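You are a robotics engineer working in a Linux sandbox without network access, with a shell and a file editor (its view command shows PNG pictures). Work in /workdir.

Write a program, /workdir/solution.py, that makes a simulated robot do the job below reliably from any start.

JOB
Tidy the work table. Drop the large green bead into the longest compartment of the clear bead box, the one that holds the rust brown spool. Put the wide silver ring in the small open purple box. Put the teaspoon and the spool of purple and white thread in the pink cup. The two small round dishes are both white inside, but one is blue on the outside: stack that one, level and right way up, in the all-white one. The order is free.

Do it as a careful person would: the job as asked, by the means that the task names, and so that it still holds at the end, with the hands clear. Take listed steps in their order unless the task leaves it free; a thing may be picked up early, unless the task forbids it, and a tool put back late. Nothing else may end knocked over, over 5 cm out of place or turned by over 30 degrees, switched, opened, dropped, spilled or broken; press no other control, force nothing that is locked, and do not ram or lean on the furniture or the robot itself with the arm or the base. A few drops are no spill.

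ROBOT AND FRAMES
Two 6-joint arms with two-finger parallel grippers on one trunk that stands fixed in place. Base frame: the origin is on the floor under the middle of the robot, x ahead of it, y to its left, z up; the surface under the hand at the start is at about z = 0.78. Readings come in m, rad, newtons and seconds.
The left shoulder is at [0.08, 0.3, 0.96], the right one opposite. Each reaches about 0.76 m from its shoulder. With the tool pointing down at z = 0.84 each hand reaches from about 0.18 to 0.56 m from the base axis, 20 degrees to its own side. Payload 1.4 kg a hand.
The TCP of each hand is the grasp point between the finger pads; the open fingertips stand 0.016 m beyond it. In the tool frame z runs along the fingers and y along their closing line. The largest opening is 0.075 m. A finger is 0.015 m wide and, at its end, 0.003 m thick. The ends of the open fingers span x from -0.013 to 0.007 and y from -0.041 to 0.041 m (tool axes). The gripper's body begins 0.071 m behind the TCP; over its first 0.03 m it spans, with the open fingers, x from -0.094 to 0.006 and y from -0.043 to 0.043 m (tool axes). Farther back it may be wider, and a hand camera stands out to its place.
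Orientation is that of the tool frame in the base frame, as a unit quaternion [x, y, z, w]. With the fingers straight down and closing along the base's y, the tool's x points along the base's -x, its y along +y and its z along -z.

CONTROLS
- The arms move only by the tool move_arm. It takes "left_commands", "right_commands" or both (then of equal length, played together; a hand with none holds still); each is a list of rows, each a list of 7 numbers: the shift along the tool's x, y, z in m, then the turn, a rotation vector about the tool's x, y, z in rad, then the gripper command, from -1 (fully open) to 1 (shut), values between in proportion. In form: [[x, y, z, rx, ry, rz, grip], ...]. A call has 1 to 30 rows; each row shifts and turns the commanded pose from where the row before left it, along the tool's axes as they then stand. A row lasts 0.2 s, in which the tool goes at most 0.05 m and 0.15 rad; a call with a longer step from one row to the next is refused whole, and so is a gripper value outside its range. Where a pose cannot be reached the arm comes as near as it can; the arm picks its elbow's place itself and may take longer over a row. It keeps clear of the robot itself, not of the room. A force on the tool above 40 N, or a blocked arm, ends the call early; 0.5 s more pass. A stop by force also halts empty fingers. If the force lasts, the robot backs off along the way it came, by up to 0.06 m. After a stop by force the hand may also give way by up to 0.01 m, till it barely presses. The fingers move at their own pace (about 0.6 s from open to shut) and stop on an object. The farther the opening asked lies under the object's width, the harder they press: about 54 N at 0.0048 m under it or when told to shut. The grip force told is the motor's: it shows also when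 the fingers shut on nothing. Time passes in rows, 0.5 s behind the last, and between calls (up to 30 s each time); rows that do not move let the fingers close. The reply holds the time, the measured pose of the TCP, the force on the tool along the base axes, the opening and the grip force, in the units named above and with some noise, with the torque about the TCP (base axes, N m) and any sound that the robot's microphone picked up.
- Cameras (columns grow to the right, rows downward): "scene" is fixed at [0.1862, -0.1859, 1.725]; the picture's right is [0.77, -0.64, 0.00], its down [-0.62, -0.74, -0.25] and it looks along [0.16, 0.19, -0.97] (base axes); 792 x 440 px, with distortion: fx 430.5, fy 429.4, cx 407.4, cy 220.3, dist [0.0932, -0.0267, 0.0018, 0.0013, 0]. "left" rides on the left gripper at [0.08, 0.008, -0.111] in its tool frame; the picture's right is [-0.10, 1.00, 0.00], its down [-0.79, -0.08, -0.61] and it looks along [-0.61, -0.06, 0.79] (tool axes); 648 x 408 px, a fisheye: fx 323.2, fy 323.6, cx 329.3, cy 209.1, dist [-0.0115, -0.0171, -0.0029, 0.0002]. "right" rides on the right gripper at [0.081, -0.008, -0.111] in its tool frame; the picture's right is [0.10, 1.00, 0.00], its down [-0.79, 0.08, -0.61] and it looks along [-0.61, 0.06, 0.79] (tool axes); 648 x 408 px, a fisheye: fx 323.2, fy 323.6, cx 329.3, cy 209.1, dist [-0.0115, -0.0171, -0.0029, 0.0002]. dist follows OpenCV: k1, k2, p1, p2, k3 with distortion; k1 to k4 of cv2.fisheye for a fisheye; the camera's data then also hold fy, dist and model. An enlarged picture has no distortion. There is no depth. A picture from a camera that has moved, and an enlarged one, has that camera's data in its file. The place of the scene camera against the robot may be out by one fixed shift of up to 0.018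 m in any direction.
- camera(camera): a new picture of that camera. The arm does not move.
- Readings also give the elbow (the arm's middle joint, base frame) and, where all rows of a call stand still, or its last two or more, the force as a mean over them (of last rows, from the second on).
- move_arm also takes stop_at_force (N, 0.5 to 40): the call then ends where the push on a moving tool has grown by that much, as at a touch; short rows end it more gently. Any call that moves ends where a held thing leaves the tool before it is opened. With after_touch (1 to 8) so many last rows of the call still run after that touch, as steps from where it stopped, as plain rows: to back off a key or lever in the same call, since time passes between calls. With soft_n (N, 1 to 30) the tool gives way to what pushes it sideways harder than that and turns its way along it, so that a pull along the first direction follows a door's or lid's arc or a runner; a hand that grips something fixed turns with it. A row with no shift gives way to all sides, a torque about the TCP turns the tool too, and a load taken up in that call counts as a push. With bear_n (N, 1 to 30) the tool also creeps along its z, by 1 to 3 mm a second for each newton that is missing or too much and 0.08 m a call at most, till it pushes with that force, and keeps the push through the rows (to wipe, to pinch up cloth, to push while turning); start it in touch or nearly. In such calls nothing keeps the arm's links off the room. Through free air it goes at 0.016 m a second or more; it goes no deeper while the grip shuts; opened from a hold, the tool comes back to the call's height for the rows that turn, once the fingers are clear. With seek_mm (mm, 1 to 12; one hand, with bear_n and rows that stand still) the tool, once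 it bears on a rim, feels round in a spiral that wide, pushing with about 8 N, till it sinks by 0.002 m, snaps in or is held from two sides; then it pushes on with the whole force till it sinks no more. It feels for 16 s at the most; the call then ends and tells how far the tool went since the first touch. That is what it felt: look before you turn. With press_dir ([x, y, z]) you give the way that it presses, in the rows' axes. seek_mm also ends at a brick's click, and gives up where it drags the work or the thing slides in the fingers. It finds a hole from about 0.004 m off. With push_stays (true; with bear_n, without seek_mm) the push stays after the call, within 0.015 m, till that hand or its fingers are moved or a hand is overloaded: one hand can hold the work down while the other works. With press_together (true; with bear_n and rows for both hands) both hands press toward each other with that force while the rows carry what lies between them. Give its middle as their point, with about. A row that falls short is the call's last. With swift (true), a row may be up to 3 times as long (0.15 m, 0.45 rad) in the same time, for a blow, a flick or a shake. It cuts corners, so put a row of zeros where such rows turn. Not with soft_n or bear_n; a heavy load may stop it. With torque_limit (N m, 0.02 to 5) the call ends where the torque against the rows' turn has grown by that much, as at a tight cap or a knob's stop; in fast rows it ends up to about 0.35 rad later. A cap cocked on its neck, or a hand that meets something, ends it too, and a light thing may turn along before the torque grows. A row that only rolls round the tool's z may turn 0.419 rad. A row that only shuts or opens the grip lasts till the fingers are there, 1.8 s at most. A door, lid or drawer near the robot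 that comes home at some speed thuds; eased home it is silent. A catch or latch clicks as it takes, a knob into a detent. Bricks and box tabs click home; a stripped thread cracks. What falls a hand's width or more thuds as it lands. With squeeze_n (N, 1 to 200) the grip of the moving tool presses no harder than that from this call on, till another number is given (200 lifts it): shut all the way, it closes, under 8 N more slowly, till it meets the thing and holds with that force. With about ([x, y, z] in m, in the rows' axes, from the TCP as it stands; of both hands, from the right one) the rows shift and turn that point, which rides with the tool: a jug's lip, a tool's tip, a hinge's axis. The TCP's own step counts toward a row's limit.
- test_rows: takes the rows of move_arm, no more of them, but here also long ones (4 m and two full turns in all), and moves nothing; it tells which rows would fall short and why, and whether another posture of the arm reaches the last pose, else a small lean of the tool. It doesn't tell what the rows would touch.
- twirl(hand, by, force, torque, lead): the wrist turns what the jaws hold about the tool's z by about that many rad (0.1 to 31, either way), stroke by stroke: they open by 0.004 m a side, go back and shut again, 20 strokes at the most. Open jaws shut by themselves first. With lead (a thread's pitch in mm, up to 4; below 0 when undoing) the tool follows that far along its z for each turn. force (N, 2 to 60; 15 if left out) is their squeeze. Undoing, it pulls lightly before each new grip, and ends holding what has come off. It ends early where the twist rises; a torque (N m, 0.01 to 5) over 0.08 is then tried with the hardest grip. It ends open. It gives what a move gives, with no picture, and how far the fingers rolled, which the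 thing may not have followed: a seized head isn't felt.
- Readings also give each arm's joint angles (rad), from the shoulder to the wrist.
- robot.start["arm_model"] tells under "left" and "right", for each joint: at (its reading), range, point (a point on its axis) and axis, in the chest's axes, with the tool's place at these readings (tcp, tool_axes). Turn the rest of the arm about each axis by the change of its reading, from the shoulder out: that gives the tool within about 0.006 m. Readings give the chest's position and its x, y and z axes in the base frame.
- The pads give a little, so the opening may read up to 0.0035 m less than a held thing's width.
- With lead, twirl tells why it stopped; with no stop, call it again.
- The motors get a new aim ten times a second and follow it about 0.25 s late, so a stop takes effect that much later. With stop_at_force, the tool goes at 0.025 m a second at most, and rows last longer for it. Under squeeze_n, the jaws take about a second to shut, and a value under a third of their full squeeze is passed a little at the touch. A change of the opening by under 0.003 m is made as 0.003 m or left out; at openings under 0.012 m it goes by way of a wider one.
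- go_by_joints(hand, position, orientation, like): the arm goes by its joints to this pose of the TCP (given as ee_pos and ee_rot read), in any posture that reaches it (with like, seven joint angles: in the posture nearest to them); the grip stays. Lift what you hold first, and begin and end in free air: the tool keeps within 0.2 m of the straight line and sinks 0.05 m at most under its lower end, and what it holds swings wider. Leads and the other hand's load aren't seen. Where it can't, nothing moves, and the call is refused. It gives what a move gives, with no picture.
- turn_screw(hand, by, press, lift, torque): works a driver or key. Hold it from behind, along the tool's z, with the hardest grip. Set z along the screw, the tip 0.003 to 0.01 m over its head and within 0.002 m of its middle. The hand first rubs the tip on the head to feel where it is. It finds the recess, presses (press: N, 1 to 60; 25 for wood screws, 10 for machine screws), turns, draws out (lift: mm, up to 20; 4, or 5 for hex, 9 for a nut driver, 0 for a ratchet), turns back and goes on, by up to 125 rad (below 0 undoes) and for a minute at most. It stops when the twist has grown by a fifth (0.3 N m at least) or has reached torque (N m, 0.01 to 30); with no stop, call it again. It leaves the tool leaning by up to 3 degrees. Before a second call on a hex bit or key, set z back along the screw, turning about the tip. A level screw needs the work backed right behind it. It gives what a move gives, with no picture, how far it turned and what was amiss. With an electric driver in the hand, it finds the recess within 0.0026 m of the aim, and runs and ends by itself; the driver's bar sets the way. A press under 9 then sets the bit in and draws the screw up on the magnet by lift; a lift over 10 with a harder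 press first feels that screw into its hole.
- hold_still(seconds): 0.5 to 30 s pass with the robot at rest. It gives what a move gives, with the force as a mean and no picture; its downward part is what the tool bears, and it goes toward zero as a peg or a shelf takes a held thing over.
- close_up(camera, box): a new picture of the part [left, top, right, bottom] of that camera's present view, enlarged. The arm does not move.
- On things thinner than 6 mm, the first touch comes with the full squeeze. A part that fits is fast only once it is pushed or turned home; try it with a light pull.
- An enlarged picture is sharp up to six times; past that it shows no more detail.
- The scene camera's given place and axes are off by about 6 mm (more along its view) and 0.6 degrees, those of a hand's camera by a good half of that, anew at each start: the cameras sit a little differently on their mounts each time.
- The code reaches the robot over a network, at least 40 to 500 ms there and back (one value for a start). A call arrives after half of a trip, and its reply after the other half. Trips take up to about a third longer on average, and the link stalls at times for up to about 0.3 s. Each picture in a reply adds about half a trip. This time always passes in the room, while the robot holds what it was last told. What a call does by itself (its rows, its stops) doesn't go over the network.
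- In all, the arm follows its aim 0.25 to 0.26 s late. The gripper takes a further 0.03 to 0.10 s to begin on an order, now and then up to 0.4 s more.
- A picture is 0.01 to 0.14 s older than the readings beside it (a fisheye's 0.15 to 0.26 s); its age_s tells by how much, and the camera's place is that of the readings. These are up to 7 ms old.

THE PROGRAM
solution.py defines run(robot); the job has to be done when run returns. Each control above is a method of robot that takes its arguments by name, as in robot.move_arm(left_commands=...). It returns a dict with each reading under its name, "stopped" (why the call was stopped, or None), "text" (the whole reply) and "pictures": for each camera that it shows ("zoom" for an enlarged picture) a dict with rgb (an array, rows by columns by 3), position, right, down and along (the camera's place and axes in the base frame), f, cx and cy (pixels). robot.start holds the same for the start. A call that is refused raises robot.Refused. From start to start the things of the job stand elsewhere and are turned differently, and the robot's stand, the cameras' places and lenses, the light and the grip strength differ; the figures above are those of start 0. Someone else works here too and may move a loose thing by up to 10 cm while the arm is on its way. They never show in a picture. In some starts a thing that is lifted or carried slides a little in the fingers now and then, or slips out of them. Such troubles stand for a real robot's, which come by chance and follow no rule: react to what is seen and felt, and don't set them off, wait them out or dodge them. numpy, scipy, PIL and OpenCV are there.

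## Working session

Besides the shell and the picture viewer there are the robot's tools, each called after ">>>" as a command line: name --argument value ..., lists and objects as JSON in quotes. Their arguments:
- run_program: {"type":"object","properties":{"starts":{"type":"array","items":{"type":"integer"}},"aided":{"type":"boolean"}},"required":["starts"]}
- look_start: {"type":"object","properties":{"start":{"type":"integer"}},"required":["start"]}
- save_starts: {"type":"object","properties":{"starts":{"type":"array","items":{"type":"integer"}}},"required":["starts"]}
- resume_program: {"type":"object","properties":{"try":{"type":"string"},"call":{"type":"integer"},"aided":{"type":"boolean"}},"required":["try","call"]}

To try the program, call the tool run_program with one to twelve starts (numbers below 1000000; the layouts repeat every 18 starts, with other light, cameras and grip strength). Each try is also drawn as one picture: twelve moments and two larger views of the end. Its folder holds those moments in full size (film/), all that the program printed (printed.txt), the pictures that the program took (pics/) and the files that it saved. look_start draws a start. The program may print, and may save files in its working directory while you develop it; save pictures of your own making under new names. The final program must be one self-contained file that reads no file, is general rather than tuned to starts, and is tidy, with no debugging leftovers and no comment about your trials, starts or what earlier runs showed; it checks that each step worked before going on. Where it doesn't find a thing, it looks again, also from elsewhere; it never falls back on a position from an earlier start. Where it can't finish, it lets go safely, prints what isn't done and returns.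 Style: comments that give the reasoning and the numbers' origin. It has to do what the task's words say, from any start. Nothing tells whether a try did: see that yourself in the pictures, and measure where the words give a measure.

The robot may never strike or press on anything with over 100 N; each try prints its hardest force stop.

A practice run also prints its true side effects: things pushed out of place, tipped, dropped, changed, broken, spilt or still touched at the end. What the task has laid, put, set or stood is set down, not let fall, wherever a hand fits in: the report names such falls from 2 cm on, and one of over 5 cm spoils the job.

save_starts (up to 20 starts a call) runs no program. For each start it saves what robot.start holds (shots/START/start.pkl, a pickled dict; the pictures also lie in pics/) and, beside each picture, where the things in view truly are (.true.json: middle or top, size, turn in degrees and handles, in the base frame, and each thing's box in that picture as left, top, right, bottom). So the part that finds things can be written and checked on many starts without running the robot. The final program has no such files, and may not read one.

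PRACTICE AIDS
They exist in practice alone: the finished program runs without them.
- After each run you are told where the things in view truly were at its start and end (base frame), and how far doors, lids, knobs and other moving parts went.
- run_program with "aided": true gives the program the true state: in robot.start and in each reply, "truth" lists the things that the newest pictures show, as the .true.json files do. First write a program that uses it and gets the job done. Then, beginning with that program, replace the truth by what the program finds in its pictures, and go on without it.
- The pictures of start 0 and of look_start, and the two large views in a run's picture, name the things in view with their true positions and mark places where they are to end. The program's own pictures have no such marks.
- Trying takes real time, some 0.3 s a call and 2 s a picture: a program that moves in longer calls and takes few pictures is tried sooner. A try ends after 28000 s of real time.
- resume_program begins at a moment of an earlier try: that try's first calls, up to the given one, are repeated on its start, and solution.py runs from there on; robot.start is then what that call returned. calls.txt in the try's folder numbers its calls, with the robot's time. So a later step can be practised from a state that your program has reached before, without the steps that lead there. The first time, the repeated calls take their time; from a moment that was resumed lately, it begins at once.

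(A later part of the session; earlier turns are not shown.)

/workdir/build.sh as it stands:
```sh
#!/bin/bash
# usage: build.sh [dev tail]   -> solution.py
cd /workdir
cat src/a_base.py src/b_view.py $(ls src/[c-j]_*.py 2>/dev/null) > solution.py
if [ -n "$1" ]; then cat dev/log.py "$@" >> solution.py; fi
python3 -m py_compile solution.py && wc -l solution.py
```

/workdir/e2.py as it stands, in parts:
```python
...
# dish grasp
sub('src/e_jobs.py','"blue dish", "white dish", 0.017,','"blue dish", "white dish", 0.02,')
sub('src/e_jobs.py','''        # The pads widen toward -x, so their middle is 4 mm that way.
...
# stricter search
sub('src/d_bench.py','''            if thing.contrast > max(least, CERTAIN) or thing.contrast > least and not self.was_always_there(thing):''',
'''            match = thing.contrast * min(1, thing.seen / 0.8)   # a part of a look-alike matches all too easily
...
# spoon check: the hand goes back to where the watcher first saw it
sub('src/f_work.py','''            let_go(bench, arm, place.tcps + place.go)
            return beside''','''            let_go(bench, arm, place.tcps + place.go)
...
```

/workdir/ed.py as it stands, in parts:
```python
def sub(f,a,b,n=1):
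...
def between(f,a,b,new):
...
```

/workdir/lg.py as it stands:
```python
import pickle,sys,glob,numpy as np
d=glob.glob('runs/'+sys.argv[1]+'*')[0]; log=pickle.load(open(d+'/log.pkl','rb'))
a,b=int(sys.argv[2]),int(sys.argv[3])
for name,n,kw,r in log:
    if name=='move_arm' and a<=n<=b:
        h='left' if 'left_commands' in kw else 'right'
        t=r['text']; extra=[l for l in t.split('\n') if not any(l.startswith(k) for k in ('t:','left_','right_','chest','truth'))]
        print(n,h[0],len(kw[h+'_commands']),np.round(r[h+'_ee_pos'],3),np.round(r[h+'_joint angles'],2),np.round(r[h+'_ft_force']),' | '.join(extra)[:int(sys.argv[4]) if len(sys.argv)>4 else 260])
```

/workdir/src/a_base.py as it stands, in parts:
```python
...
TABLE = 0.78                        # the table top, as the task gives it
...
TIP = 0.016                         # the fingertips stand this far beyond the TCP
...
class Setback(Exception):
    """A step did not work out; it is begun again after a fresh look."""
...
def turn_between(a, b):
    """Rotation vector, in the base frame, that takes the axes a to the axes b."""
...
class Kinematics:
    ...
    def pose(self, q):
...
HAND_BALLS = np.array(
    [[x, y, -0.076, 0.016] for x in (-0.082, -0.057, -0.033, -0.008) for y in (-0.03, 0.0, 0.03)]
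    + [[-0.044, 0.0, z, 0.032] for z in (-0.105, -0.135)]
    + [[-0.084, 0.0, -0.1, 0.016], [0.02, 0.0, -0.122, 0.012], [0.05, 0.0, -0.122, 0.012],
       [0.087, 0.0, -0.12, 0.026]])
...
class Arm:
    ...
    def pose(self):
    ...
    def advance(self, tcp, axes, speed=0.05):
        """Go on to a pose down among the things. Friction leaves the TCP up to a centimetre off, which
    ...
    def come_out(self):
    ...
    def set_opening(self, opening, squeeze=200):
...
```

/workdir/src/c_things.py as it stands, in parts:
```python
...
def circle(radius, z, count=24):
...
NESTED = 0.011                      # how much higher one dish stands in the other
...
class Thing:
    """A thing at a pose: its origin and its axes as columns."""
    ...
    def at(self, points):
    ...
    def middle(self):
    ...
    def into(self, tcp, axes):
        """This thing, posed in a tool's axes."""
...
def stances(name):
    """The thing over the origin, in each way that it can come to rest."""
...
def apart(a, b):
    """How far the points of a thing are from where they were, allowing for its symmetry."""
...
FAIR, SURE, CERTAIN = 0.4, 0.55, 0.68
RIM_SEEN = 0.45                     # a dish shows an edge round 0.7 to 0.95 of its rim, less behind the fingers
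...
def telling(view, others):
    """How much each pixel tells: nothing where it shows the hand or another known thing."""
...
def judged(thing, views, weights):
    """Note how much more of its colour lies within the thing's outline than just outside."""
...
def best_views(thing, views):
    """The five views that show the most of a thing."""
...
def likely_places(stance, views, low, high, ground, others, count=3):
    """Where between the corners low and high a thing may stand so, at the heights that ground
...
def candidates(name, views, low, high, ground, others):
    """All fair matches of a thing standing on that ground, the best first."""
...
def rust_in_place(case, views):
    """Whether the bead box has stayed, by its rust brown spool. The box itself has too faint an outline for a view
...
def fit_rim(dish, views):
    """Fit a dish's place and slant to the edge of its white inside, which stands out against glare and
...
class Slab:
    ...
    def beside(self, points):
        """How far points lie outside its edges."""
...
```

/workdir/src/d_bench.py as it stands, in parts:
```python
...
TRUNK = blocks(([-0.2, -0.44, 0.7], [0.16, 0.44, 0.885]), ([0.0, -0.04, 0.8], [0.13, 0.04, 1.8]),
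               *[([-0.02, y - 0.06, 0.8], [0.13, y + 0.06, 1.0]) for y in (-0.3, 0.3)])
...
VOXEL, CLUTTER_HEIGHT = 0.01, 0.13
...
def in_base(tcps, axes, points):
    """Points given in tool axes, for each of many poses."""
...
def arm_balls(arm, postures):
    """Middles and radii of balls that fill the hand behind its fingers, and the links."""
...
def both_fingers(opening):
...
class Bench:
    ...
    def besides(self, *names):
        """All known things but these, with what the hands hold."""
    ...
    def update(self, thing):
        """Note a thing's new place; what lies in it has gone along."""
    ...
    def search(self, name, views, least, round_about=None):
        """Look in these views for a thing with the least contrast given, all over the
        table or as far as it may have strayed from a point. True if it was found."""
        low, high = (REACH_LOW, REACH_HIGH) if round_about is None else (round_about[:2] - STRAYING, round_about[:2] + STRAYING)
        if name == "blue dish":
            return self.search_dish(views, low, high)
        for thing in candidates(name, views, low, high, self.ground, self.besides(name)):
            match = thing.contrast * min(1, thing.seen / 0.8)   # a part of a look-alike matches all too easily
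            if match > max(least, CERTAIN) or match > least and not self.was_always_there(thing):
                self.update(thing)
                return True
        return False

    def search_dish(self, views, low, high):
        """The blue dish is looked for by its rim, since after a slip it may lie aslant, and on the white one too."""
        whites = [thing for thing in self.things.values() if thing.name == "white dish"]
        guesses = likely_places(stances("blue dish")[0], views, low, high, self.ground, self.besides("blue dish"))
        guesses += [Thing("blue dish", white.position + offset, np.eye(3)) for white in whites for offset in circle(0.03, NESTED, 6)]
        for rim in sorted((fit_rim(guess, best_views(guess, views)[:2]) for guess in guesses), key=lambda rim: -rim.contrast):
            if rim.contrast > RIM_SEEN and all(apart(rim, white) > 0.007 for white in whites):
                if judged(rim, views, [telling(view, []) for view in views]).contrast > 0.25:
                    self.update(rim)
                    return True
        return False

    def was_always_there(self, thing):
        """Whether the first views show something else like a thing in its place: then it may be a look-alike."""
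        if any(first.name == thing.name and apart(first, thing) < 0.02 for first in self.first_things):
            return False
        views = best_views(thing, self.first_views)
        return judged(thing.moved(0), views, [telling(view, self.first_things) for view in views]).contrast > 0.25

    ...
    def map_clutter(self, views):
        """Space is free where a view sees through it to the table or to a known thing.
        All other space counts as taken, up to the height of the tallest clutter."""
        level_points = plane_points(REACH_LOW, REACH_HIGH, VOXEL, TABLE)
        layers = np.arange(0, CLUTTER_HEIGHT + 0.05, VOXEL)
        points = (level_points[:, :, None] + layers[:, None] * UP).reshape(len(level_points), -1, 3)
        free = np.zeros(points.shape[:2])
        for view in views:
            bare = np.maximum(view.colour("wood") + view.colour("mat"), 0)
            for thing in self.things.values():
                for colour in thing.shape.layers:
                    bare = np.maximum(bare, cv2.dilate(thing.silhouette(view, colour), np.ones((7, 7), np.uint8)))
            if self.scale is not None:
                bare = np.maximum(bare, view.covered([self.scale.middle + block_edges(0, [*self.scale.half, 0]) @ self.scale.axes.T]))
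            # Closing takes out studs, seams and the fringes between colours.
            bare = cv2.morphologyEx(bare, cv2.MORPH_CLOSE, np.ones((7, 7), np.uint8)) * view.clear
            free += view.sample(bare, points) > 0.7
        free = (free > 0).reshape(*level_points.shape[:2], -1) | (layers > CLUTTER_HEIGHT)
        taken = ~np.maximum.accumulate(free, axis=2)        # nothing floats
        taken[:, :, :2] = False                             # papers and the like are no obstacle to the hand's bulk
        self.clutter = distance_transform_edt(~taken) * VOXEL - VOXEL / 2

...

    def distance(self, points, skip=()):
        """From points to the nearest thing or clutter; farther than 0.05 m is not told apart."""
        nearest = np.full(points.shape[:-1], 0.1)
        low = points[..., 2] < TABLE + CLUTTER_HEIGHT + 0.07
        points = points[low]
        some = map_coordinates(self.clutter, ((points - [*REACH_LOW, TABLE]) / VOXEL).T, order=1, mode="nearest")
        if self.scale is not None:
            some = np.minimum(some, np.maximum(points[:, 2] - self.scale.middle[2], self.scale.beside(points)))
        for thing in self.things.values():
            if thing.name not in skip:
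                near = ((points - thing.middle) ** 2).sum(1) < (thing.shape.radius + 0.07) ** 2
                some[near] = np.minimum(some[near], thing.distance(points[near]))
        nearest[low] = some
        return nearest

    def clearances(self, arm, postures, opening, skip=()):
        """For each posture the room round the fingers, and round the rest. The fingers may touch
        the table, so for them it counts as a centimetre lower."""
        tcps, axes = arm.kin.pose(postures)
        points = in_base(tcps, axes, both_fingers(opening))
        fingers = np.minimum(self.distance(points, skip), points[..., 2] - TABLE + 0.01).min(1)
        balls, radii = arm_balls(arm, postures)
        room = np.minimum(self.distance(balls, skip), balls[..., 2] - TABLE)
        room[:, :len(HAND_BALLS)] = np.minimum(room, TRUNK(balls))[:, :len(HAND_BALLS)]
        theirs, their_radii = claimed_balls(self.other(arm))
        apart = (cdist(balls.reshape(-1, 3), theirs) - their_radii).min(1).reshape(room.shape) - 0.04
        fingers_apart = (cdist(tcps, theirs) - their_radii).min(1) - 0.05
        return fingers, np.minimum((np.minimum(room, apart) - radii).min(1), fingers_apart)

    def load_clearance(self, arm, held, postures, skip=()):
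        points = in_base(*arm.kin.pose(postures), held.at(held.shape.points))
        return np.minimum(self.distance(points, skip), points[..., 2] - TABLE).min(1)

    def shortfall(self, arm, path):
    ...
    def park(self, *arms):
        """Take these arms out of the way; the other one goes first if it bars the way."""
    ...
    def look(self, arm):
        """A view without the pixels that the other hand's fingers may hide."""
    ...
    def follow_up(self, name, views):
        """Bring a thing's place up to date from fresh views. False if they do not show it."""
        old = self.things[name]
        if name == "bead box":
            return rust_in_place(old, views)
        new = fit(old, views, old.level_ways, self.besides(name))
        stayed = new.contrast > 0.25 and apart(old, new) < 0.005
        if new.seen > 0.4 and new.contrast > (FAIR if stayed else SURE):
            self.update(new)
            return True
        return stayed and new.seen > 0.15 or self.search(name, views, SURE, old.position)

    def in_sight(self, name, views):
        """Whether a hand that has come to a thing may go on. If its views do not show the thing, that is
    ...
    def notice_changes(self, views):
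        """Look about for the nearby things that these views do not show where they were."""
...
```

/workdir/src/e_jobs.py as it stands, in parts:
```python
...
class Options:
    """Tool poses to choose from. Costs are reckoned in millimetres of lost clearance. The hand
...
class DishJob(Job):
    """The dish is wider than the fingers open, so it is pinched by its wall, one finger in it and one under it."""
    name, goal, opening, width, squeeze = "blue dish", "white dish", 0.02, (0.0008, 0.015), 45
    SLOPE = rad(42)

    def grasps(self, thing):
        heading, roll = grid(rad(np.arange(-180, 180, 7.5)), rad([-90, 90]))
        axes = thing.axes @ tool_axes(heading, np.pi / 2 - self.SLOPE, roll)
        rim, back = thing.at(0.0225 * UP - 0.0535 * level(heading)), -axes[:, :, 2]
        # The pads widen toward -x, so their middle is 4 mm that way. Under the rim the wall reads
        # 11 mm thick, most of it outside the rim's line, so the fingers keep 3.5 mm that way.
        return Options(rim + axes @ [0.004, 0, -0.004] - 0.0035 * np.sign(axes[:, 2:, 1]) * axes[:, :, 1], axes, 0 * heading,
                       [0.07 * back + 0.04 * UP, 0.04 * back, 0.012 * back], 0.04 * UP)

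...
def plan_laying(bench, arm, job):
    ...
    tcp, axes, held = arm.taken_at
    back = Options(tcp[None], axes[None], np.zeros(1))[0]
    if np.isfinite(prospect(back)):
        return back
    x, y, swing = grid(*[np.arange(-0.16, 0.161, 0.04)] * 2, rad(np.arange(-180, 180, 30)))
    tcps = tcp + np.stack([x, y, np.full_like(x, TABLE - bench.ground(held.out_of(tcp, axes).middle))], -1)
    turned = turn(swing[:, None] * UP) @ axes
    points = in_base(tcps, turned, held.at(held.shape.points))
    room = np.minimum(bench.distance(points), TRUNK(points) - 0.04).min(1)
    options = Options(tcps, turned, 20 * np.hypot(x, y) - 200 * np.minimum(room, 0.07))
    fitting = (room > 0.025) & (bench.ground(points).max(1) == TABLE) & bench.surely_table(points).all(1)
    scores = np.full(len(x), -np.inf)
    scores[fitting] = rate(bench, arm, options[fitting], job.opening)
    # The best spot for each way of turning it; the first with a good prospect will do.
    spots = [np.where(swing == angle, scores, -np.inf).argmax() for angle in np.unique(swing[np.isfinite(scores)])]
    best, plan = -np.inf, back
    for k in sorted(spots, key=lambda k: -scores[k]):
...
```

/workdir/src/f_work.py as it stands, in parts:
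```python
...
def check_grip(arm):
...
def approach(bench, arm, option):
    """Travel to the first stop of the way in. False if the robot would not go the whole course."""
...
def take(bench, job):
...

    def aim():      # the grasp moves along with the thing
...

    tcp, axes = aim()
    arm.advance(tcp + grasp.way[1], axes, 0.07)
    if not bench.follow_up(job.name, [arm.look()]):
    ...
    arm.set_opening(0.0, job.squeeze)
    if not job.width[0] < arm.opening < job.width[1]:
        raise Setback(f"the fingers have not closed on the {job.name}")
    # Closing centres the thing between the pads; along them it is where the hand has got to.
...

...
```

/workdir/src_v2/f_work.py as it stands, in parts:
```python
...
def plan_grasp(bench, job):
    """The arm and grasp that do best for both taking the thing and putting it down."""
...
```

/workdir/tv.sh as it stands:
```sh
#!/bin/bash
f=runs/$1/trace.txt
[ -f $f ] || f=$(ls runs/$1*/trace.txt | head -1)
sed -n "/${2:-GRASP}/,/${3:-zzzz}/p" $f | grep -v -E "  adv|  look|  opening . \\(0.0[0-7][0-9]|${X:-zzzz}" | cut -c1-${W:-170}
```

```bash
cd /workdir && python3 - <<'E'
from ed import *
# the scale is floor-like
sub('src/d_bench.py','''        if self.scale is not None:
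            some = np.minimum(some, np.maximum(points[:, 2] - self.scale.middle[2], self.scale.beside(points)))
        for thing in self.things.values():
            if thing.name not in skip:''','''        for thing in self.things.values():
            if thing.name not in skip:''')
sub('src/d_bench.py','''    def distance(self, points, skip=()):
        """From points to the nearest thing or clutter; farther than 0.05 m is not told apart."""
        nearest = np.full(points.shape[:-1], 0.1)
        low = points[..., 2] < TABLE + CLUTTER_HEIGHT + 0.07
''','''    def distance(self, points, skip=(), give=0.0):
        """From points to the nearest thing or clutter, or to the table and the scale, which count
        as lower by give. Farther than 0.05 m is not told apart."""
        nearest = np.minimum(points[..., 2] + give - TABLE, 0.1)
        if self.scale is not None:
            nearest = np.minimum(nearest, np.maximum(points[..., 2] + give - self.scale.middle[2], self.scale.beside(points)))
        low = points[..., 2] < TABLE + CLUTTER_HEIGHT + 0.07
''')
sub('src/d_bench.py','''        nearest[low] = some
''','''        nearest[low] = np.minimum(nearest[low], some)
''')
between('src/d_bench.py','''        """For each posture the room round the fingers''','''        room[:, :len(HAND_BALLS)]''','''        """For each posture the room round the fingers (which may just touch the table), and round the rest."""
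        tcps, axes = arm.kin.pose(postures)
        fingers = self.distance(in_base(tcps, axes, both_fingers(opening)), skip, 0.01).min(1)
        balls, radii = arm_balls(arm, postures)
        room = self.distance(balls, skip)
''')
sub('src/d_bench.py','''        return np.minimum(self.distance(points, skip), points[..., 2] - TABLE).min(1)
''','''        return self.distance(points, skip).min(1)
''')
sub('src/e_jobs.py','''    room = np.minimum(bench.distance(points), TRUNK(points) - 0.04).min(1)
''','''    room = np.minimum(bench.distance(points, give=0.1), TRUNK(points) - 0.04).min(1)
''')
sub('src/d_bench.py','''            return rust_in_place(old, views)
''','''            return rust_in_place(old, views)
        if name == "blue dish":
            return self.search_dish(views, [old]) or self.search(name, views, SURE, old.position)
''')
between('src/d_bench.py','''        if name == "blue dish":
            return self.search_dish(views, low, high)''','''        for thing in candidates(name, views, low, high, self.ground''','''        if name == "blue dish":
            guesses = likely_places(stances(name)[0], views, low, high, self.ground, self.besides(name))
            if "white dish" in self.things:     # it may have slipped and lie partly on that
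                guesses += [Thing(name, point, np.eye(3)) for point in self.things["white dish"].at(circle(0.03, NESTED, 6))]
            return self.search_dish(views, guesses)
''')
between('src/d_bench.py','''    def search_dish(self, views, low, high):''','''    def was_always_there''','''    def search_dish(self, views, guesses):
        """Look for the blue dish by its rim, which also tells how high and how slanting it lies."""
        white = self.things.get("white dish")
        for rim in sorted((fit_rim(guess, best_views(guess, views)[:2]) for guess in guesses), key=lambda rim: -rim.contrast):
            if rim.contrast > RIM_SEEN and (white is None or apart(rim, white) > 0.007):
                if judged(rim, views, [telling(view, []) for view in views]).contrast > 0.25:
                    self.update(rim)
                    return True
        return False

''')
sub('src/e_jobs.py','0.02, (0.0008, 0.015), 45','0.02, (0.007, 0.015), 45')
between('src/e_jobs.py','''        # The pads widen toward -x''','''                       [0.07 * back''','''        # The pads widen toward -x, so their middle is 4 mm that way. The thin lip gives no hold; from a centimetre
        # under it the wall reads 11 mm thick, most of it outside the rim's line, so the fingers keep 3.5 mm that way.
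        return Options(rim + axes @ [0.004, 0, 0.014 - TIP] - 0.0035 * np.sign(axes[:, 2:, 1]) * axes[:, :, 1], axes, 0 * heading,
''')
between('src/f_work.py','''    tcp, axes = aim()
    arm.advance(tcp + grasp.way[1], axes, 0.07)''','''    if not job.width[0] < arm.opening''','''    for deeper in (0.0, 0.003):
        tcp, axes = aim()
        arm.advance(tcp + grasp.way[1], axes, 0.07)
        if not bench.follow_up(job.name, [arm.look()]):
            raise Setback(f"the {job.name} is not where it was")
        tcp, axes = aim()
        if not all(arm.advance(tcp + offset, axes, 0.04) for offset in (*grasp.way[1:], deeper * axes[:, 2])):
            raise Setback(f"something is in the way to the {job.name}")
        arm.set_opening(0.0, job.squeeze)
        if arm.opening > job.width[0]:
            break
        arm.set_opening(job.opening)    # they have caught its edge at the most
        arm.come_out()
''')
sub('src/f_work.py','''    if not job.width[0] < arm.opening < job.width[1]:
''','''    if not job.width[0] < arm.opening < job.width[1]:
''')
E
sed -n 18,68p src/f_work.py
```

```text
def take(bench, job):
    """Take the job's thing and lift it. Returns the arm that holds it."""
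    for _ in range(8):
        bench.park(*bench.arms)
        _, arm, grasp = plan_grasp(bench, job)
        if grasp is None:
            raise Setback(f"no hand can take the {job.name} where it lies")
        before = dict(bench.things)
        arm.set_opening(job.opening)
        if not approach(bench, arm, grasp):
            continue
        views = [arm.look()]
        bench.notice_changes(views)
        if bench.in_sight(job.name, views) and all(apart(before[name], bench.things[name]) < 0.01 for name in before):
            break
    else:
        raise Setback(f"no hand gets to the {job.name}")
    arm.shunned.append((arm.intended, 4))       # should this go fail, the next is rather made in another way
    planned = before[job.name]

    def aim():      # the grasp moves along with the thing
        now = bench.things[job.name]
        swing = now.axes @ planned.axes.T
        if np.linalg.norm(turn_between(planned.axes, now.axes)) > 0.3 or apart(planned, now) > 0.015:
            raise Setback(f"the {job.name} is not where it was")
        return now.middle + swing @ (grasp.tcps - planned.middle), swing @ grasp.axes

    for deeper in (0.0, 0.003):
        tcp, axes = aim()
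        arm.advance(tcp + grasp.way[1], axes, 0.07)
        if not bench.follow_up(job.name, [arm.look()]):
            raise Setback(f"the {job.name} is not where it was")
        tcp, axes = aim()
        if not all(arm.advance(tcp + offset, axes, 0.04) for offset in (*grasp.way[1:], deeper * axes[:, 2])):
            raise Setback(f"something is in the way to the {job.name}")
        arm.set_opening(0.0, job.squeeze)
        if arm.opening > job.width[0]:
            break
        arm.set_opening(job.opening)    # they have caught its edge at the most
        arm.come_out()
    if not job.width[0] < arm.opening < job.width[1]:
        raise Setback(f"the fingers have not closed on the {job.name}")
    # Closing centres the thing between the pads; along them it is where the hand has got to.
    arm.held = bench.things.pop(job.name).into(tcp + axes @ ((arm.pose[0] - tcp) @ axes * [1, 0, 1]), axes)
    arm.taken_at, arm.way_back = (tcp, axes, arm.held), [tcp + grasp.go]
    arm.come_out()
    check_grip(arm)
    return arm


def post_watcher(bench, arm, point):
```

```bash
cd /workdir && python3 - <<'E'
from ed import *
sub('src/d_bench.py','(white is None or apart(rim, white) > 0.007)','(white is None or np.linalg.norm(rim.position - white.position) > 0.007)')
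between('src/f_work.py','def take(bench, job):','def post_watcher','''def come_to(bench, job):
    """Bring an open hand to the first stop of its way to the job's thing. Returns the arm, the grasp,
    and the thing as it was planned for; from there all is seen to stand as the plan has it."""
    for _ in range(8):
        bench.park(*bench.arms)
        _, arm, grasp = plan_grasp(bench, job)
        if grasp is None:
            raise Setback(f"no hand can take the {job.name} where it lies")
        before = dict(bench.things)
        arm.set_opening(job.opening)
        if approach(bench, arm, grasp):
            views = [arm.look()]
            bench.notice_changes(views)
            if bench.in_sight(job.name, views) and all(apart(before[name], bench.things[name]) < 0.01 for name in before):
                return arm, grasp, before[job.name]
    raise Setback(f"no hand gets to the {job.name}")


def take(bench, job):
    """Take the job's thing and lift it. Returns the arm that holds it."""
    def aim():      # the grasp moves along with the thing
        now = bench.things[job.name]
        swing = now.axes @ planned.axes.T
        if np.linalg.norm(turn_between(planned.axes, now.axes)) > 0.3 or apart(planned, now) > 0.015:
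            raise Setback(f"the {job.name} is not where it was")
        return now.middle + swing @ (grasp.tcps - planned.middle), swing @ grasp.axes

    arm, grasp, planned = come_to(bench, job)
    arm.shunned.append((arm.intended, 4))       # should this go fail, the next is rather made in another way
    for deeper in (0.0, 0.003):
        tcp, axes = aim()
        arm.advance(tcp + grasp.way[1], axes, 0.07)
        if not bench.follow_up(job.name, [arm.look()]):
            raise Setback(f"the {job.name} is not where it was")
        tcp, axes = aim()
        if not all(arm.advance(tcp + offset, axes, 0.04) for offset in (*grasp.way[1:], deeper * axes[:, 2])):
            raise Setback(f"something is in the way to the {job.name}")
        arm.set_opening(0.0, job.squeeze)
        if job.width[0] < arm.opening < job.width[1]:
            break
        arm.set_opening(job.opening)            # at best they have caught its edge
        arm.come_out()
    else:
        raise Setback(f"the fingers have not closed on the {job.name}")
    # Closing centres the thing between the pads; along them it is where the hand has got to.
    arm.held = bench.things.pop(job.name).into(tcp + axes @ ((arm.pose[0] - tcp) @ axes * [1, 0, 1]), axes)
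    arm.taken_at, arm.way_back = (tcp, axes, arm.held), [tcp + grasp.go]
    arm.come_out()
    check_grip(arm)
    return arm


''')
E
sed -i 's/^DROP = .*/DROP = [0.015, 0.025, 0.035, 0.05]/' dev/dropdish.py
./build.sh dev/full.py dev/dropdish.py; cat plan_test.py | head -30
```

```text
2202 solution.py
exec(open('off.py').read())
from common import load
import copy
def describe(arm,o):
    z=o.axes[:,2]; q=arm.kin.solve(o.tcps,o.axes); f,r=B.clearances(arm,q[None],0.03 if not hasattr(describe,'op') else describe.op,describe.skip)
    return 'z%.3f h%d t%d camz%+.0f sl%.2f f%.0f r%.0f'%(o.tcps[2],np.degrees(heading_of(z)),np.degrees(np.arccos(np.clip(-z[2],-1,1))),1000*(o.axes@CAMERA_SEAT)[2],arm.slack(q),f[0]*1e3,r[0]*1e3)
def make(i):
    s,TT=load(i); T={}
    for c in TT: T.update({NAMES.get(k,k):v for k,v in TT[c].items()})
    B=Bench(Fake(s))
    for a in B.arms:
        q=posture(a,*PARKED); a.aim=q-a.zeros; a.readings[a.name+'_joint angles']=np.insert(a.aim,2,0)
    for n,k in TN.items():
        t=T[k]; p=pos(t).copy(); p[2]=t['foot_top_z'][0] if 'foot_top_z' in t else .784; R=turn(rad(t['yaw'])*UP) if SHAPES[n].period else np.eye(3)
        if n=='bead box': p=p-R@[0,CELL_Y,0]
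        B.things[n]=Thing(n,p,R)
    c=B.things['blue dish'].position; B.scale=mkslab(dict(middle=c+[-.018,0,.0005],half=np.array([.11,.085]),axes=np.eye(3)))
    B.mat=mkslab(dict(middle=np.array([c[0]+.0,c[1]+.29,MAT]),half=np.array([.125,.39]),axes=np.eye(3))); B.first_things=list(B.things.values())
    lp=plane_points(REACH_LOW,REACH_HIGH,VOXEL,TABLE); P=lp[:,:,None]+np.arange(0,.18,VOXEL)[:,None]*UP-c*[1,1,0]
    taken=((np.hypot(P[...,0]-.03,P[...,1]+.205)<.076)&(P[...,2]<.9))|((abs(P[...,0]+.06)<.035)&(abs(P[...,1]+.205)<.04)&(P[...,2]<.84))
    B.clutter=distance_transform_edt(~taken)*VOXEL-VOXEL/2
    return B
for i in map(int,sys.argv[2:]):
    B=make(i)
    for job in JOBS:
        t=time.time()
        if job.name[:3] not in sys.argv[1] and sys.argv[1]!='all':
            if job.name=='spool':
                R=turn([0,-np.pi/2,0]); B.things['spool']=Thing('spool',B.things['cup'].at(np.array([.0,0,CUP_FLOOR+SPOOL_HALF]))-R@SHAPES['spool'].middle,R)
            elif job.name!='spoon': B.things.pop(job.name)
```

>>> run_program --starts '[10,3,16]' --aided true

```text
start 10: the program ran to its end; ended at 238 s after 118 calls; force stops 0; side effects: none; picture: runs/024_start10/film.png
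truly, at the start (base frame, m): large green ceramic bead middle [0.442, 0.18, 0.787], turned -60.0 degrees; long cell of the bead box top [0.71, 0.05, 0.786], turned -90.0 degrees; wide silver ring middle [0.403, 0.137, 0.783], turned 86.0 degrees; flat bracelet box middle [0.501, 0.07, 0.793], turned 99.0 degrees; bead spoon middle [0.342, -0.063, 0.787], turned 59.0 degrees; weighing cup middle [0.507, -0.152, 0.818], turned -177.0 degrees; spool of purple and white waxed thread middle [0.35, -0.205, 0.799], turned 20.0 degrees; dish for finished pieces middle [0.708, -0.235, 0.814], turned -90.0 degrees; trinket dish middle [0.471, -0.345, 0.792], turned 98.0 degrees; bead scale tare button middle [0.604, -0.29, 0.803], slid to -0.0 (shut 0.0, open 0.002); start key of the ultrasonic cleaner middle [0.633, -0.44, 0.831], slid to -0.0 (shut 0.0, open 0.002); bead scale middle [0.69, -0.235, 0.793], turned -90.0 degrees; silver flower link middle [0.661, 0.157, 0.787], turned -10.0 degrees; silver flower link middle [0.659, 0.149, 0.789], turned -114.0 degrees; silver flower link middle [0.658, 0.135, 0.787], turned -48.0 degrees; silver flower link middle [0.672, 0.156, 0.788], turned -42.0 degrees
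truly, at the end (base frame, m): large green ceramic bead middle [0.442, 0.18, 0.787], turned -60.0 degrees; long cell of the bead box top [0.71, 0.05, 0.786], turned -90.0 degrees; wide silver ring middle [0.403, 0.137, 0.783], turned 86.0 degrees; flat bracelet box middle [0.501, 0.07, 0.793], turned 99.0 degrees; bead spoon middle [0.342, -0.063, 0.787], turned 59.0 degrees; weighing cup middle [0.507, -0.152, 0.818], turned -177.0 degrees; spool of purple and white waxed thread middle [0.35, -0.205, 0.799], turned 20.0 degrees; dish for finished pieces middle [0.478, -0.347, 0.803], turned -120.0 degrees; trinket dish middle [0.474, -0.346, 0.792], turned 104.0 degrees; brass bangle middle [0.43, 0.65, 0.784], turned -90.0 degrees; lid middle [0.615, -0.59, 0.874], turned -90.0 degrees; jar of wooden beads middle [0.615, -0.59, 0.829], turned -90.0 degrees; lid middle [0.615, -0.685, 0.874], turned -90.0 degrees; start key of the ultrasonic cleaner middle [0.633, -0.44, 0.831], slid to -0.0 (shut 0.0, open 0.002); mould of pink resin gel middle [0.605, 0.65, 0.788], turned -90.0 degrees; jar of turquoise glass beads middle [0.615, -0.685, 0.829], turned -90.0 degrees
truly, parts that move: bead scale tare button slides from 0 (shut) to 2 (open) mm: -0 at the start, -0 to -0 on the way, -0 at the end; start key of the ultrasonic cleaner slides from 0 (shut) to 2 (open) mm: -0 at the start, -0 to -0 on the way, -0 at the end; start key of the UV lamp slides from 0 (shut) to 2 (open) mm: -0 at the start, -0 to -0 on the way, -0 at the end; lid of the ultrasonic cleaner turns from 0 (shut) to 102 (open) degrees: -0 at the start, -0 to -0 on the way, -0 at the end
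Setback with the blue dish: test drop.
The blue dish is in the white dish.
calls 118 cpu 47

start 3: the program ran to its end; ended at 204 s after 114 calls; force stops 0; side effects: none; picture: runs/024_start3/film.png
truly, at the start (base frame, m): large green ceramic bead middle [0.524, 0.173, 0.787], turned -119.0 degrees; long cell of the bead box top [0.71, 0.05, 0.786], turned -90.0 degrees; wide silver ring middle [0.464, 0.306, 0.783], turned -63.0 degrees; flat bracelet box middle [0.387, 0.19, 0.793], turned 83.0 degrees; bead spoon middle [0.396, 0.009, 0.787], turned -178.0 degrees; weighing cup middle [0.507, -0.092, 0.818], turned -94.0 degrees; spool of purple and white waxed thread middle [0.407, -0.144, 0.799], turned 104.0 degrees; dish for finished pieces middle [0.708, -0.235, 0.814], turned -90.0 degrees; trinket dish middle [0.448, -0.39, 0.792], turned 179.0 degrees; bead scale tare button middle [0.604, -0.29, 0.803], slid to -0.0 (shut 0.0, open 0.002); start key of the ultrasonic cleaner middle [0.633, -0.44, 0.831], slid to -0.0 (shut 0.0, open 0.002); bead scale middle [0.69, -0.235, 0.793], turned -90.0 degrees; silver flower link middle [0.659, 0.149, 0.789], turned -114.0 degrees; start key of the UV lamp middle [0.665, 0.475, 0.869], slid to -0.0 (shut 0.0, open 0.002); silver flower link middle [0.658, 0.135, 0.787], turned -48.0 degrees; silver flower link middle [0.672, 0.156, 0.788], turned -42.0 degrees
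truly, at the end (base frame, m): large green ceramic bead middle [0.524, 0.173, 0.787], turned -119.0 degrees; long cell of the bead box top [0.71, 0.05, 0.786], turned -90.0 degrees; wide silver ring middle [0.464, 0.306, 0.783], turned -63.0 degrees; flat bracelet box middle [0.387, 0.19, 0.793], turned 83.0 degrees; bead spoon middle [0.396, 0.009, 0.787], turned -178.0 degrees; weighing cup middle [0.507, -0.092, 0.818], turned -94.0 degrees; spool of purple and white waxed thread middle [0.407, -0.144, 0.799], turned 104.0 degrees; dish for finished pieces middle [0.444, -0.388, 0.803], turned -102.0 degrees; trinket dish middle [0.442, -0.384, 0.792], turned 168.0 degrees; brass bangle middle [0.43, 0.65, 0.784], turned -90.0 degrees; lid middle [0.615, -0.59, 0.874], turned -90.0 degrees; jar of wooden beads middle [0.615, -0.59, 0.829], turned -90.0 degrees; lid middle [0.615, -0.685, 0.874], turned -90.0 degrees; start key of the ultrasonic cleaner middle [0.633, -0.44, 0.831], slid to -0.0 (shut 0.0, open 0.002); mould of pink resin gel middle [0.605, 0.65, 0.788], turned -90.0 degrees; jar of turquoise glass beads middle [0.615, -0.685, 0.829], turned -90.0 degrees
truly, parts that move: bead scale tare button slides from 0 (shut) to 2 (open) mm: -0 at the start, -0 to -0 on the way, -0 at the end; start key of the ultrasonic cleaner slides from 0 (shut) to 2 (open) mm: -0 at the start, -0 to -0 on the way, -0 at the end; start key of the UV lamp slides from 0 (shut) to 2 (open) mm: -0 at the start, -0 to -0 on the way, -0 at the end; lid of the ultrasonic cleaner turns from 0 (shut) to 102 (open) degrees: -0 at the start, -0 to -0 on the way, -0 at the end
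Setback with the blue dish: test drop.
The blue dish is in the white dish.
calls 114 cpu 45

start 16: the program ran to its end; ended at 208 s after 112 calls; force stops 0; side effects: none; picture: runs/024_start16/film.png
truly, at the start (base frame, m): large green ceramic bead middle [0.383, -0.016, 0.787], turned -50.0 degrees; long cell of the bead box top [0.61, 0.05, 0.786], turned -90.0 degrees; wide silver ring middle [0.324, 0.167, 0.783], turned -6.0 degrees; flat bracelet box middle [0.244, 0.176, 0.793], turned -98.0 degrees; bead spoon middle [0.228, 0.013, 0.787], turned 84.0 degrees; weighing cup middle [0.371, -0.103, 0.818], turned 13.0 degrees; spool of purple and white waxed thread middle [0.259, -0.117, 0.799], turned 135.0 degrees; dish for finished pieces middle [0.608, -0.235, 0.814], turned -90.0 degrees; trinket dish middle [0.26, -0.262, 0.792], turned 37.0 degrees; bead scale tare button middle [0.504, -0.29, 0.803], slid to -0.0 (shut 0.0, open 0.002); bead scale middle [0.59, -0.235, 0.793], turned -90.0 degrees; start key of the UV lamp middle [0.565, 0.475, 0.869], slid to -0.0 (shut 0.0, open 0.002); silver flower link middle [0.559, 0.149, 0.789], turned -114.0 degrees; silver flower link middle [0.572, 0.156, 0.788], turned -42.0 degrees; silver flower link middle [0.569, 0.145, 0.788], turned -70.0 degrees; silver flower link middle [0.558, 0.135, 0.787], turned -48.0 degrees
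truly, at the end (base frame, m): large green ceramic bead middle [0.383, -0.016, 0.787], turned -50.0 degrees; long cell of the bead box top [0.61, 0.05, 0.786], turned -90.0 degrees; wide silver ring middle [0.324, 0.167, 0.783], turned -6.0 degrees; flat bracelet box middle [0.244, 0.176, 0.793], turned -98.0 degrees; bead spoon middle [0.228, 0.013, 0.787], turned 84.0 degrees; weighing cup middle [0.371, -0.103, 0.818], turned 13.0 degrees; spool of purple and white waxed thread middle [0.259, -0.117, 0.799], turned 135.0 degrees; dish for finished pieces middle [0.258, -0.261, 0.803], turned 10.0 degrees; trinket dish middle [0.261, -0.264, 0.792], turned 38.0 degrees; lid middle [0.515, -0.59, 0.874], turned -90.0 degrees; jar of wooden beads middle [0.515, -0.59, 0.829], turned -90.0 degrees; start key of the ultrasonic cleaner middle [0.533, -0.44, 0.831], slid to -0.0 (shut 0.0, open 0.002); lid middle [0.515, -0.685, 0.874], turned -90.0 degrees; start key of the UV lamp middle [0.565, 0.475, 0.869], slid to -0.0 (shut 0.0, open 0.002); mould of pink resin gel middle [0.505, 0.65, 0.788], turned -90.0 degrees; jar of turquoise glass beads middle [0.515, -0.685, 0.829], turned -90.0 degrees
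truly, parts that move: bead scale tare button slides from 0 (shut) to 2 (open) mm: -0 at the start, -0 to -0 on the way, -0 at the end; start key of the UV lamp slides from 0 (shut) to 2 (open) mm: -0 at the start, -0 to -0 on the way, -0 at the end; lid of the ultrasonic cleaner turns from 0 (shut) to 102 (open) degrees: -0 at the start, -0 to -0 on the way, -0 at the end; start key of the ultrasonic cleaner slides from 0 (shut) to 2 (open) mm: -0 at the start, -0 to -0 on the way, -0 at the end; tray of the UV lamp slides from 0 (shut) to 92 (open) mm: 0 at the start, 0 to 0 on the way, 0 at the end
Setback with the blue dish: the right arm was stopped: stopped in row 5 (right hand): the held thing left the tool; the commanded pose is now the measured one.
The blue dish is in the white dish.
calls 112 cpu 45
```

```bash
cd /workdir && for s in 10 3 16; do W=130 X="PLACE|prospect|opening . .0.02,|HOLD|white|RELE" ./tv.sh 024_start$s; echo; done; python3 t34.py 024; python3 lg.py 024_start16 55 64 60
```

```text
 48 p22  92.2 GRASP blue dish 11 right [ 0.65  -0.231  0.825] h0 t48 camz+74 cpu0
 52 p23 127.7 follow_up True blue dish [ 0.706 -0.235  0.828] c0.90 s1.00 err(-1.7 0.2 14.0)
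 56 p25 133.9 follow_up True blue dish [ 0.708 -0.238  0.827] c0.88 s0.89 err(-0.4 -3.4 12.9)
 61 p25 142.9   opening r (0.0, 45) 0.0112 38.4 [ 0.6527 -0.2343  0.8259]
 64 p25 148.4 DROP at 0.05
 65 p25 149.7   opening r (0.04,) 0.0401 0.0 [ 0.4572 -0.3213  0.8862]
 66 p25 151.7   opening r (0.0, 45) 0.0 0.0 [ 0.4607 -0.3215  0.8916]
 70 p25 159.0 find_again blue dish
 80 p28 178.2 found True blue dish [ 0.523 -0.257  0.807] c0.77 s1.00 err(2.1 1.8 11.4)
 82 p28 183.8 GRASP blue dish 11 right [ 0.466 -0.253  0.808] h-6 t44 camz+70 cpu0
 86 p29 189.1 follow_up True blue dish [ 0.523 -0.258  0.808] c0.77 s1.00 err(1.9 1.1 11.6)
 90 p30 195.2 follow_up True blue dish [ 0.522 -0.259  0.807] c0.71 s0.91 err(1.4 0.3 11.5)
 94 p30 202.6   opening r (0.0, 45) 0.0104 43.2 [ 0.4667 -0.2543  0.8098]
116 p35 233.1 DONE blue dish True blue dish [ 0.48  -0.348  0.814] c0.78 s0.00 err(2.1 -1.0 11.2)

 48 p22  81.2 GRASP blue dish 11 right [ 0.649 -0.231  0.825] h0 t48 camz+74 cpu0
 52 p23 116.0 follow_up True blue dish [ 0.705 -0.235  0.828] c0.90 s1.00 err(-2.9 -0.0 14.0)
 56 p24 121.4 follow_up True blue dish [ 0.705 -0.235  0.826] c0.89 s0.90 err(-3.4 -0.1 12.1)
 60 p24 127.8   opening r (0.0, 45) 0.0109 39.7 [ 0.649  -0.2316  0.8264]
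 63 p24 133.1 DROP at 0.05
 64 p24 134.2   opening r (0.04,) 0.0398 0.0 [ 0.4384 -0.3888  0.886 ]
 65 p24 136.0   opening r (0.0, 45) 0.0 29.1 [ 0.4384 -0.3882  0.8869]
 69 p24 142.3 find_again blue dish
 75 p26 149.6 found True blue dish [ 0.542 -0.352  0.808] c0.81 s1.00 err(2.4 1.3 11.8)
 77 p26 154.7 GRASP blue dish 11 right [ 0.499 -0.314  0.809] h-52 t45 camz+89 cpu0
 81 p27 159.6 follow_up True blue dish [ 0.543 -0.353  0.808] c0.85 s1.00 err(2.7 0.4 11.5)
 84 p28 163.6 follow_up True blue dish [ 0.543 -0.352  0.808] c0.71 s0.93 err(2.9 1.3 12.1)
 89 p28 170.9   opening r (0.0, 45) 0.0101 42.1 [ 0.5013 -0.3147  0.8093]
112 p33 200.3 DONE blue dish True blue dish [ 0.444 -0.389  0.815] c0.86 s0.00 err(0.2 -0.6 11.8)

 48 p22  81.4 GRASP blue dish 10 right [ 0.549 -0.232  0.825] h0 t48 camz+74 cpu0
 52 p23 116.1 follow_up True blue dish [ 0.605 -0.235  0.828] c0.82 s1.00 err(-2.9 0.1 14.1)
 55 p24 120.5 follow_up True blue dish [ 0.604 -0.237  0.821] c0.83 s0.92 err(-3.9 -1.9 7.5)
 59 p24 127.0   opening r (0.0, 45) 0.0115 43.4 [ 0.5474 -0.2346  0.8198]
 62 p24 131.3 SETBACK in travel the right arm was stopped: stopped in row 5 (right hand): the held thing left the tool; the comman
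 66 p24 137.2 find_again blue dish
 72 p26 145.9 found True blue dish [ 0.609 -0.233  0.827] c0.74 s1.00 err(-0.8 -0.2 13.0)
 74 p26 153.0 GRASP blue dish 10 right [ 0.553 -0.244  0.825] h15 t46 camz+76 cpu0
 78 p27 157.3 follow_up True blue dish [ 0.608 -0.233  0.828] c0.89 s1.00 err(-2.4 -0.5 13.9)
 82 p28 162.7 follow_up True blue dish [ 0.606 -0.234  0.828] c0.85 s0.92 err(-3.7 -1.1 14.1)
 89 p28 172.7   opening r (0.0, 45) 0.0101 39.4 [ 0.5523 -0.2448  0.8277]
110 p33 202.7 DONE blue dish True blue dish [ 0.257 -0.26   0.815] c0.86 s0.00 err(-0.9 1.4 11.8)

024_start16  62 r in row 5 of 26 open 0.0115>0.0000>0.0000 F 43>7 z 0.869>0.958 []
56 r 3 [ 0.519 -0.233  0.866] [ 0.08  0.35  0.    2.34 -0.44  1.64  1.66] [-3.  0.  2.] right joints allow a turn about the tool's z of: [0.349, -3.
57 r 6 [ 0.539 -0.233  0.846] [ 0.07  0.47  0.    2.26 -0.48  1.63  1.66] [-2.  0.  3.] right joints allow a turn about the tool's z of: [0.349, -3.
58 r 3 [ 0.547 -0.233  0.837] [ 0.07  0.52  0.    2.24 -0.5   1.64  1.67] [-3.  0.  2.] right joints allow a turn about the tool's z of: [0.349, -3.
59 r 1 [ 0.548 -0.234  0.838] [ 0.07  0.52  0.    2.23 -0.51  1.64  1.66] [-3.  0.  1.] right joints allow a turn about the tool's z of: [0.349, -3.
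60 r 7 [ 0.543 -0.232  0.869] [ 0.07  0.4   0.    2.2  -0.32  1.63  1.66] [ 0. -0. -4.] right joints allow a turn about the tool's z of: [0.349, -3.
62 r 26 [ 0.584 -0.23   0.958] [0.07 0.39 0.   1.71 0.3  1.62 1.62] [-0.  0.  0.] right joints allow a turn about the tool's z of: [0.349, -3.
63 r 3 [ 0.584 -0.23   0.958] [0.07 0.39 0.   1.71 0.3  1.62 1.62] [1. 0. 0.] right joints allow a turn about the tool's z of: [0.349, -3.
64 r 1 [ 0.584 -0.23   0.958] [0.07 0.39 0.   1.71 0.3  1.62 1.62] [ 0. -0.  0.] right joints allow a turn about the tool's z of: [0.349, -3.
```

```bash
cd /workdir && sed -i "s/^DROP = .*/DROP = [0.012, 0.028]/; s/off = DROP\[.*/off = DROP[int(bench.things['white dish'].position[0] > 0.4)]/" dev/dropdish.py && ./build.sh dev/full.py dev/dropdish.py
```

```text
2202 solution.py
```

>>> run_program --starts '[0,7]' --aided true

```text
start 0: the program ran to its end; ended at 161 s after 85 calls; force stops 0; side effects: none; picture: runs/025_start0/film.png
truly, at the start (base frame, m): large green ceramic bead middle [0.419, 0.223, 0.787], turned -47.0 degrees; long cell of the bead box top [0.66, 0.15, 0.786], turned -90.0 degrees; wide silver ring middle [0.439, 0.352, 0.783], turned 33.0 degrees; flat bracelet box middle [0.338, 0.222, 0.793], turned -162.0 degrees; bead spoon middle [0.318, 0.094, 0.787], turned -19.0 degrees; weighing cup middle [0.462, -0.003, 0.818], turned -85.0 degrees; spool of purple and white waxed thread middle [0.334, -0.011, 0.799], turned 95.0 degrees; dish for finished pieces middle [0.658, -0.135, 0.814], turned -90.0 degrees; trinket dish middle [0.338, -0.169, 0.792], turned -166.0 degrees; start key of the ultrasonic cleaner middle [0.583, -0.34, 0.831], slid to -0.0 (shut 0.0, open 0.002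); bead scale tare button middle [0.554, -0.19, 0.803], slid to -0.0 (shut 0.0, open 0.002); silver flower link middle [0.609, 0.249, 0.789], turned -114.0 degrees; silver flower link middle [0.608, 0.235, 0.787], turned -48.0 degrees; silver flower link middle [0.622, 0.256, 0.788], turned -42.0 degrees; lid middle [0.565, -0.49, 0.874], turned -90.0 degrees; jar of wooden beads middle [0.565, -0.49, 0.829], turned -90.0 degrees
truly, at the end (base frame, m): large green ceramic bead middle [0.419, 0.223, 0.787], turned -47.0 degrees; long cell of the bead box top [0.66, 0.15, 0.786], turned -90.0 degrees; wide silver ring middle [0.439, 0.352, 0.783], turned 33.0 degrees; flat bracelet box middle [0.338, 0.222, 0.793], turned -162.0 degrees; bead spoon middle [0.318, 0.094, 0.787], turned -19.0 degrees; weighing cup middle [0.462, -0.003, 0.818], turned -85.0 degrees; spool of purple and white waxed thread middle [0.334, -0.011, 0.799], turned 95.0 degrees; dish for finished pieces middle [0.344, -0.171, 0.804], turned -38.0 degrees; trinket dish middle [0.338, -0.169, 0.792], turned -169.0 degrees; lid middle [0.565, -0.49, 0.874], turned -90.0 degrees; lid middle [0.565, -0.585, 0.874], turned -90.0 degrees; jar of wooden beads middle [0.565, -0.49, 0.829], turned -90.0 degrees; jar of turquoise glass beads middle [0.565, -0.585, 0.829], turned -90.0 degrees; start key of the UV lamp middle [0.615, 0.575, 0.869], slid to -0.0 (shut 0.0, open 0.002); start key of the ultrasonic cleaner middle [0.583, -0.34, 0.831], slid to -0.0 (shut 0.0, open 0.002); tray of the UV lamp middle [0.615, 0.615, 0.802], slid to 0.0 (shut 0.0, open 0.092)
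truly, parts that move: start key of the ultrasonic cleaner slides from 0 (shut) to 2 (open) mm: -0 at the start, -0 to -0 on the way, -0 at the end; bead scale tare button slides from 0 (shut) to 2 (open) mm: -0 at the start, -0 to -0 on the way, -0 at the end; lid of the ultrasonic cleaner turns from 0 (shut) to 102 (open) degrees: -0 at the start, -0 to -0 on the way, -0 at the end; start key of the UV lamp slides from 0 (shut) to 2 (open) mm: -0 at the start, -0 to -0 on the way, -0 at the end; tray of the UV lamp slides from 0 (shut) to 92 (open) mm: 0 at the start, 0 to 0 on the way, 0 at the end
Setback with the blue dish: test drop.
The blue dish is in the white dish.
calls 85 cpu 36

start 7: the program ran to its end; ended at 209 s after 101 calls; force stops 0; side effects: none; picture: runs/025_start7/film.png
truly, at the start (base frame, m): large green ceramic bead middle [0.592, 0.144, 0.787], turned 160.0 degrees; long cell of the bead box top [0.76, 0.2, 0.786], turned -90.0 degrees; wide silver ring middle [0.515, 0.29, 0.783], turned 28.0 degrees; flat bracelet box middle [0.5, 0.206, 0.793], turned 108.0 degrees; bead spoon middle [0.364, 0.226, 0.787], turned 94.0 degrees; weighing cup middle [0.423, 0.039, 0.818], turned 104.0 degrees; spool of purple and white waxed thread middle [0.537, -0.048, 0.799], turned -37.0 degrees; dish for finished pieces middle [0.758, -0.085, 0.814], turned -90.0 degrees; trinket dish middle [0.497, -0.232, 0.792], turned 66.0 degrees; start key of the ultrasonic cleaner middle [0.683, -0.29, 0.831], slid to -0.0 (shut 0.0, open 0.002); lid middle [0.665, -0.44, 0.874], turned -90.0 degrees; jar of wooden beads middle [0.665, -0.44, 0.829], turned -90.0 degrees; bead scale tare button middle [0.654, -0.14, 0.803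], slid to -0.0 (shut 0.0, open 0.002); silver flower link middle [0.709, 0.299, 0.789], turned -114.0 degrees; silver flower link middle [0.708, 0.285, 0.787], turned -48.0 degrees; silver flower link middle [0.711, 0.307, 0.787], turned -10.0 degrees
truly, at the end (base frame, m): large green ceramic bead middle [0.592, 0.144, 0.787], turned 160.0 degrees; long cell of the bead box top [0.76, 0.2, 0.786], turned -90.0 degrees; wide silver ring middle [0.515, 0.29, 0.783], turned 28.0 degrees; flat bracelet box middle [0.5, 0.206, 0.793], turned 108.0 degrees; bead spoon middle [0.364, 0.226, 0.787], turned 94.0 degrees; weighing cup middle [0.423, 0.039, 0.818], turned 104.0 degrees; spool of purple and white waxed thread middle [0.537, -0.048, 0.799], turned -37.0 degrees; dish for finished pieces middle [0.5, -0.23, 0.803], turned -140.0 degrees; trinket dish middle [0.497, -0.233, 0.792], turned 67.0 degrees; brass bangle middle [0.48, 0.8, 0.784], turned -90.0 degrees; lid middle [0.665, -0.535, 0.874], turned -90.0 degrees; lid middle [0.665, -0.44, 0.874], turned -90.0 degrees; jar of turquoise glass beads middle [0.665, -0.535, 0.829], turned -90.0 degrees; jar of wooden beads middle [0.665, -0.44, 0.829], turned -90.0 degrees
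truly, parts that move: start key of the ultrasonic cleaner slides from 0 (shut) to 2 (open) mm: -0 at the start, -0 to -0 on the way, -0 at the end; bead scale tare button slides from 0 (shut) to 2 (open) mm: -0 at the start, -0 to -0 on the way, -0 at the end; lid of the ultrasonic cleaner turns from 0 (shut) to 102 (open) degrees: -0 at the start, -0 to -0 on the way, -0 at the end
Setback with the blue dish: the blue dish is not where it was.
Setback with the blue dish: test drop.
The blue dish is in the white dish.
calls 101 cpu 41
```

```bash
cd /workdir && for s in 0 7; do W=130 X="PLACE|prospect|opening . .0.02,|HOLD|RELE" ./tv.sh 025_start$s DROP; echo; done
```

```text
 65 p24 135.7 DROP at 0.012
 66 p24 136.8   opening r (0.04,) 0.0398 0.0 [ 0.3376 -0.2208  0.882 ]
 67 p24 138.4   opening r (0.0, 45) 0.0002 0.0 [ 0.3369 -0.2203  0.8831]
 71 p24 143.5 find_again blue dish
 77 p26 149.7 found True blue dish [ 0.344 -0.17   0.816] c0.53 s1.00 err(0.5 0.6 11.5)
 83 p28 157.0 DONE blue dish True blue dish [ 0.345 -0.171  0.816] c0.85 s0.00 err(0.6 0.3 12.0)

 81 p28 174.5 DROP at 0.028
 82 p28 175.6   opening r (0.04,) 0.0399 0.0 [ 0.4674 -0.2165  0.8949]
 83 p28 177.3   opening r (0.0, 45) 0.0 30.9 [ 0.4674 -0.2157  0.8953]
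 87 p28 185.0 find_again blue dish
 93 p30 194.5 found True blue dish [ 0.498 -0.231  0.815] c0.81 s1.00 err(-1.8 -0.7 12.2)
 99 p32 203.6 DONE blue dish True blue dish [ 0.499 -0.23   0.814] c0.85 s0.00 err(-1.1 -0.3 11.3)
```

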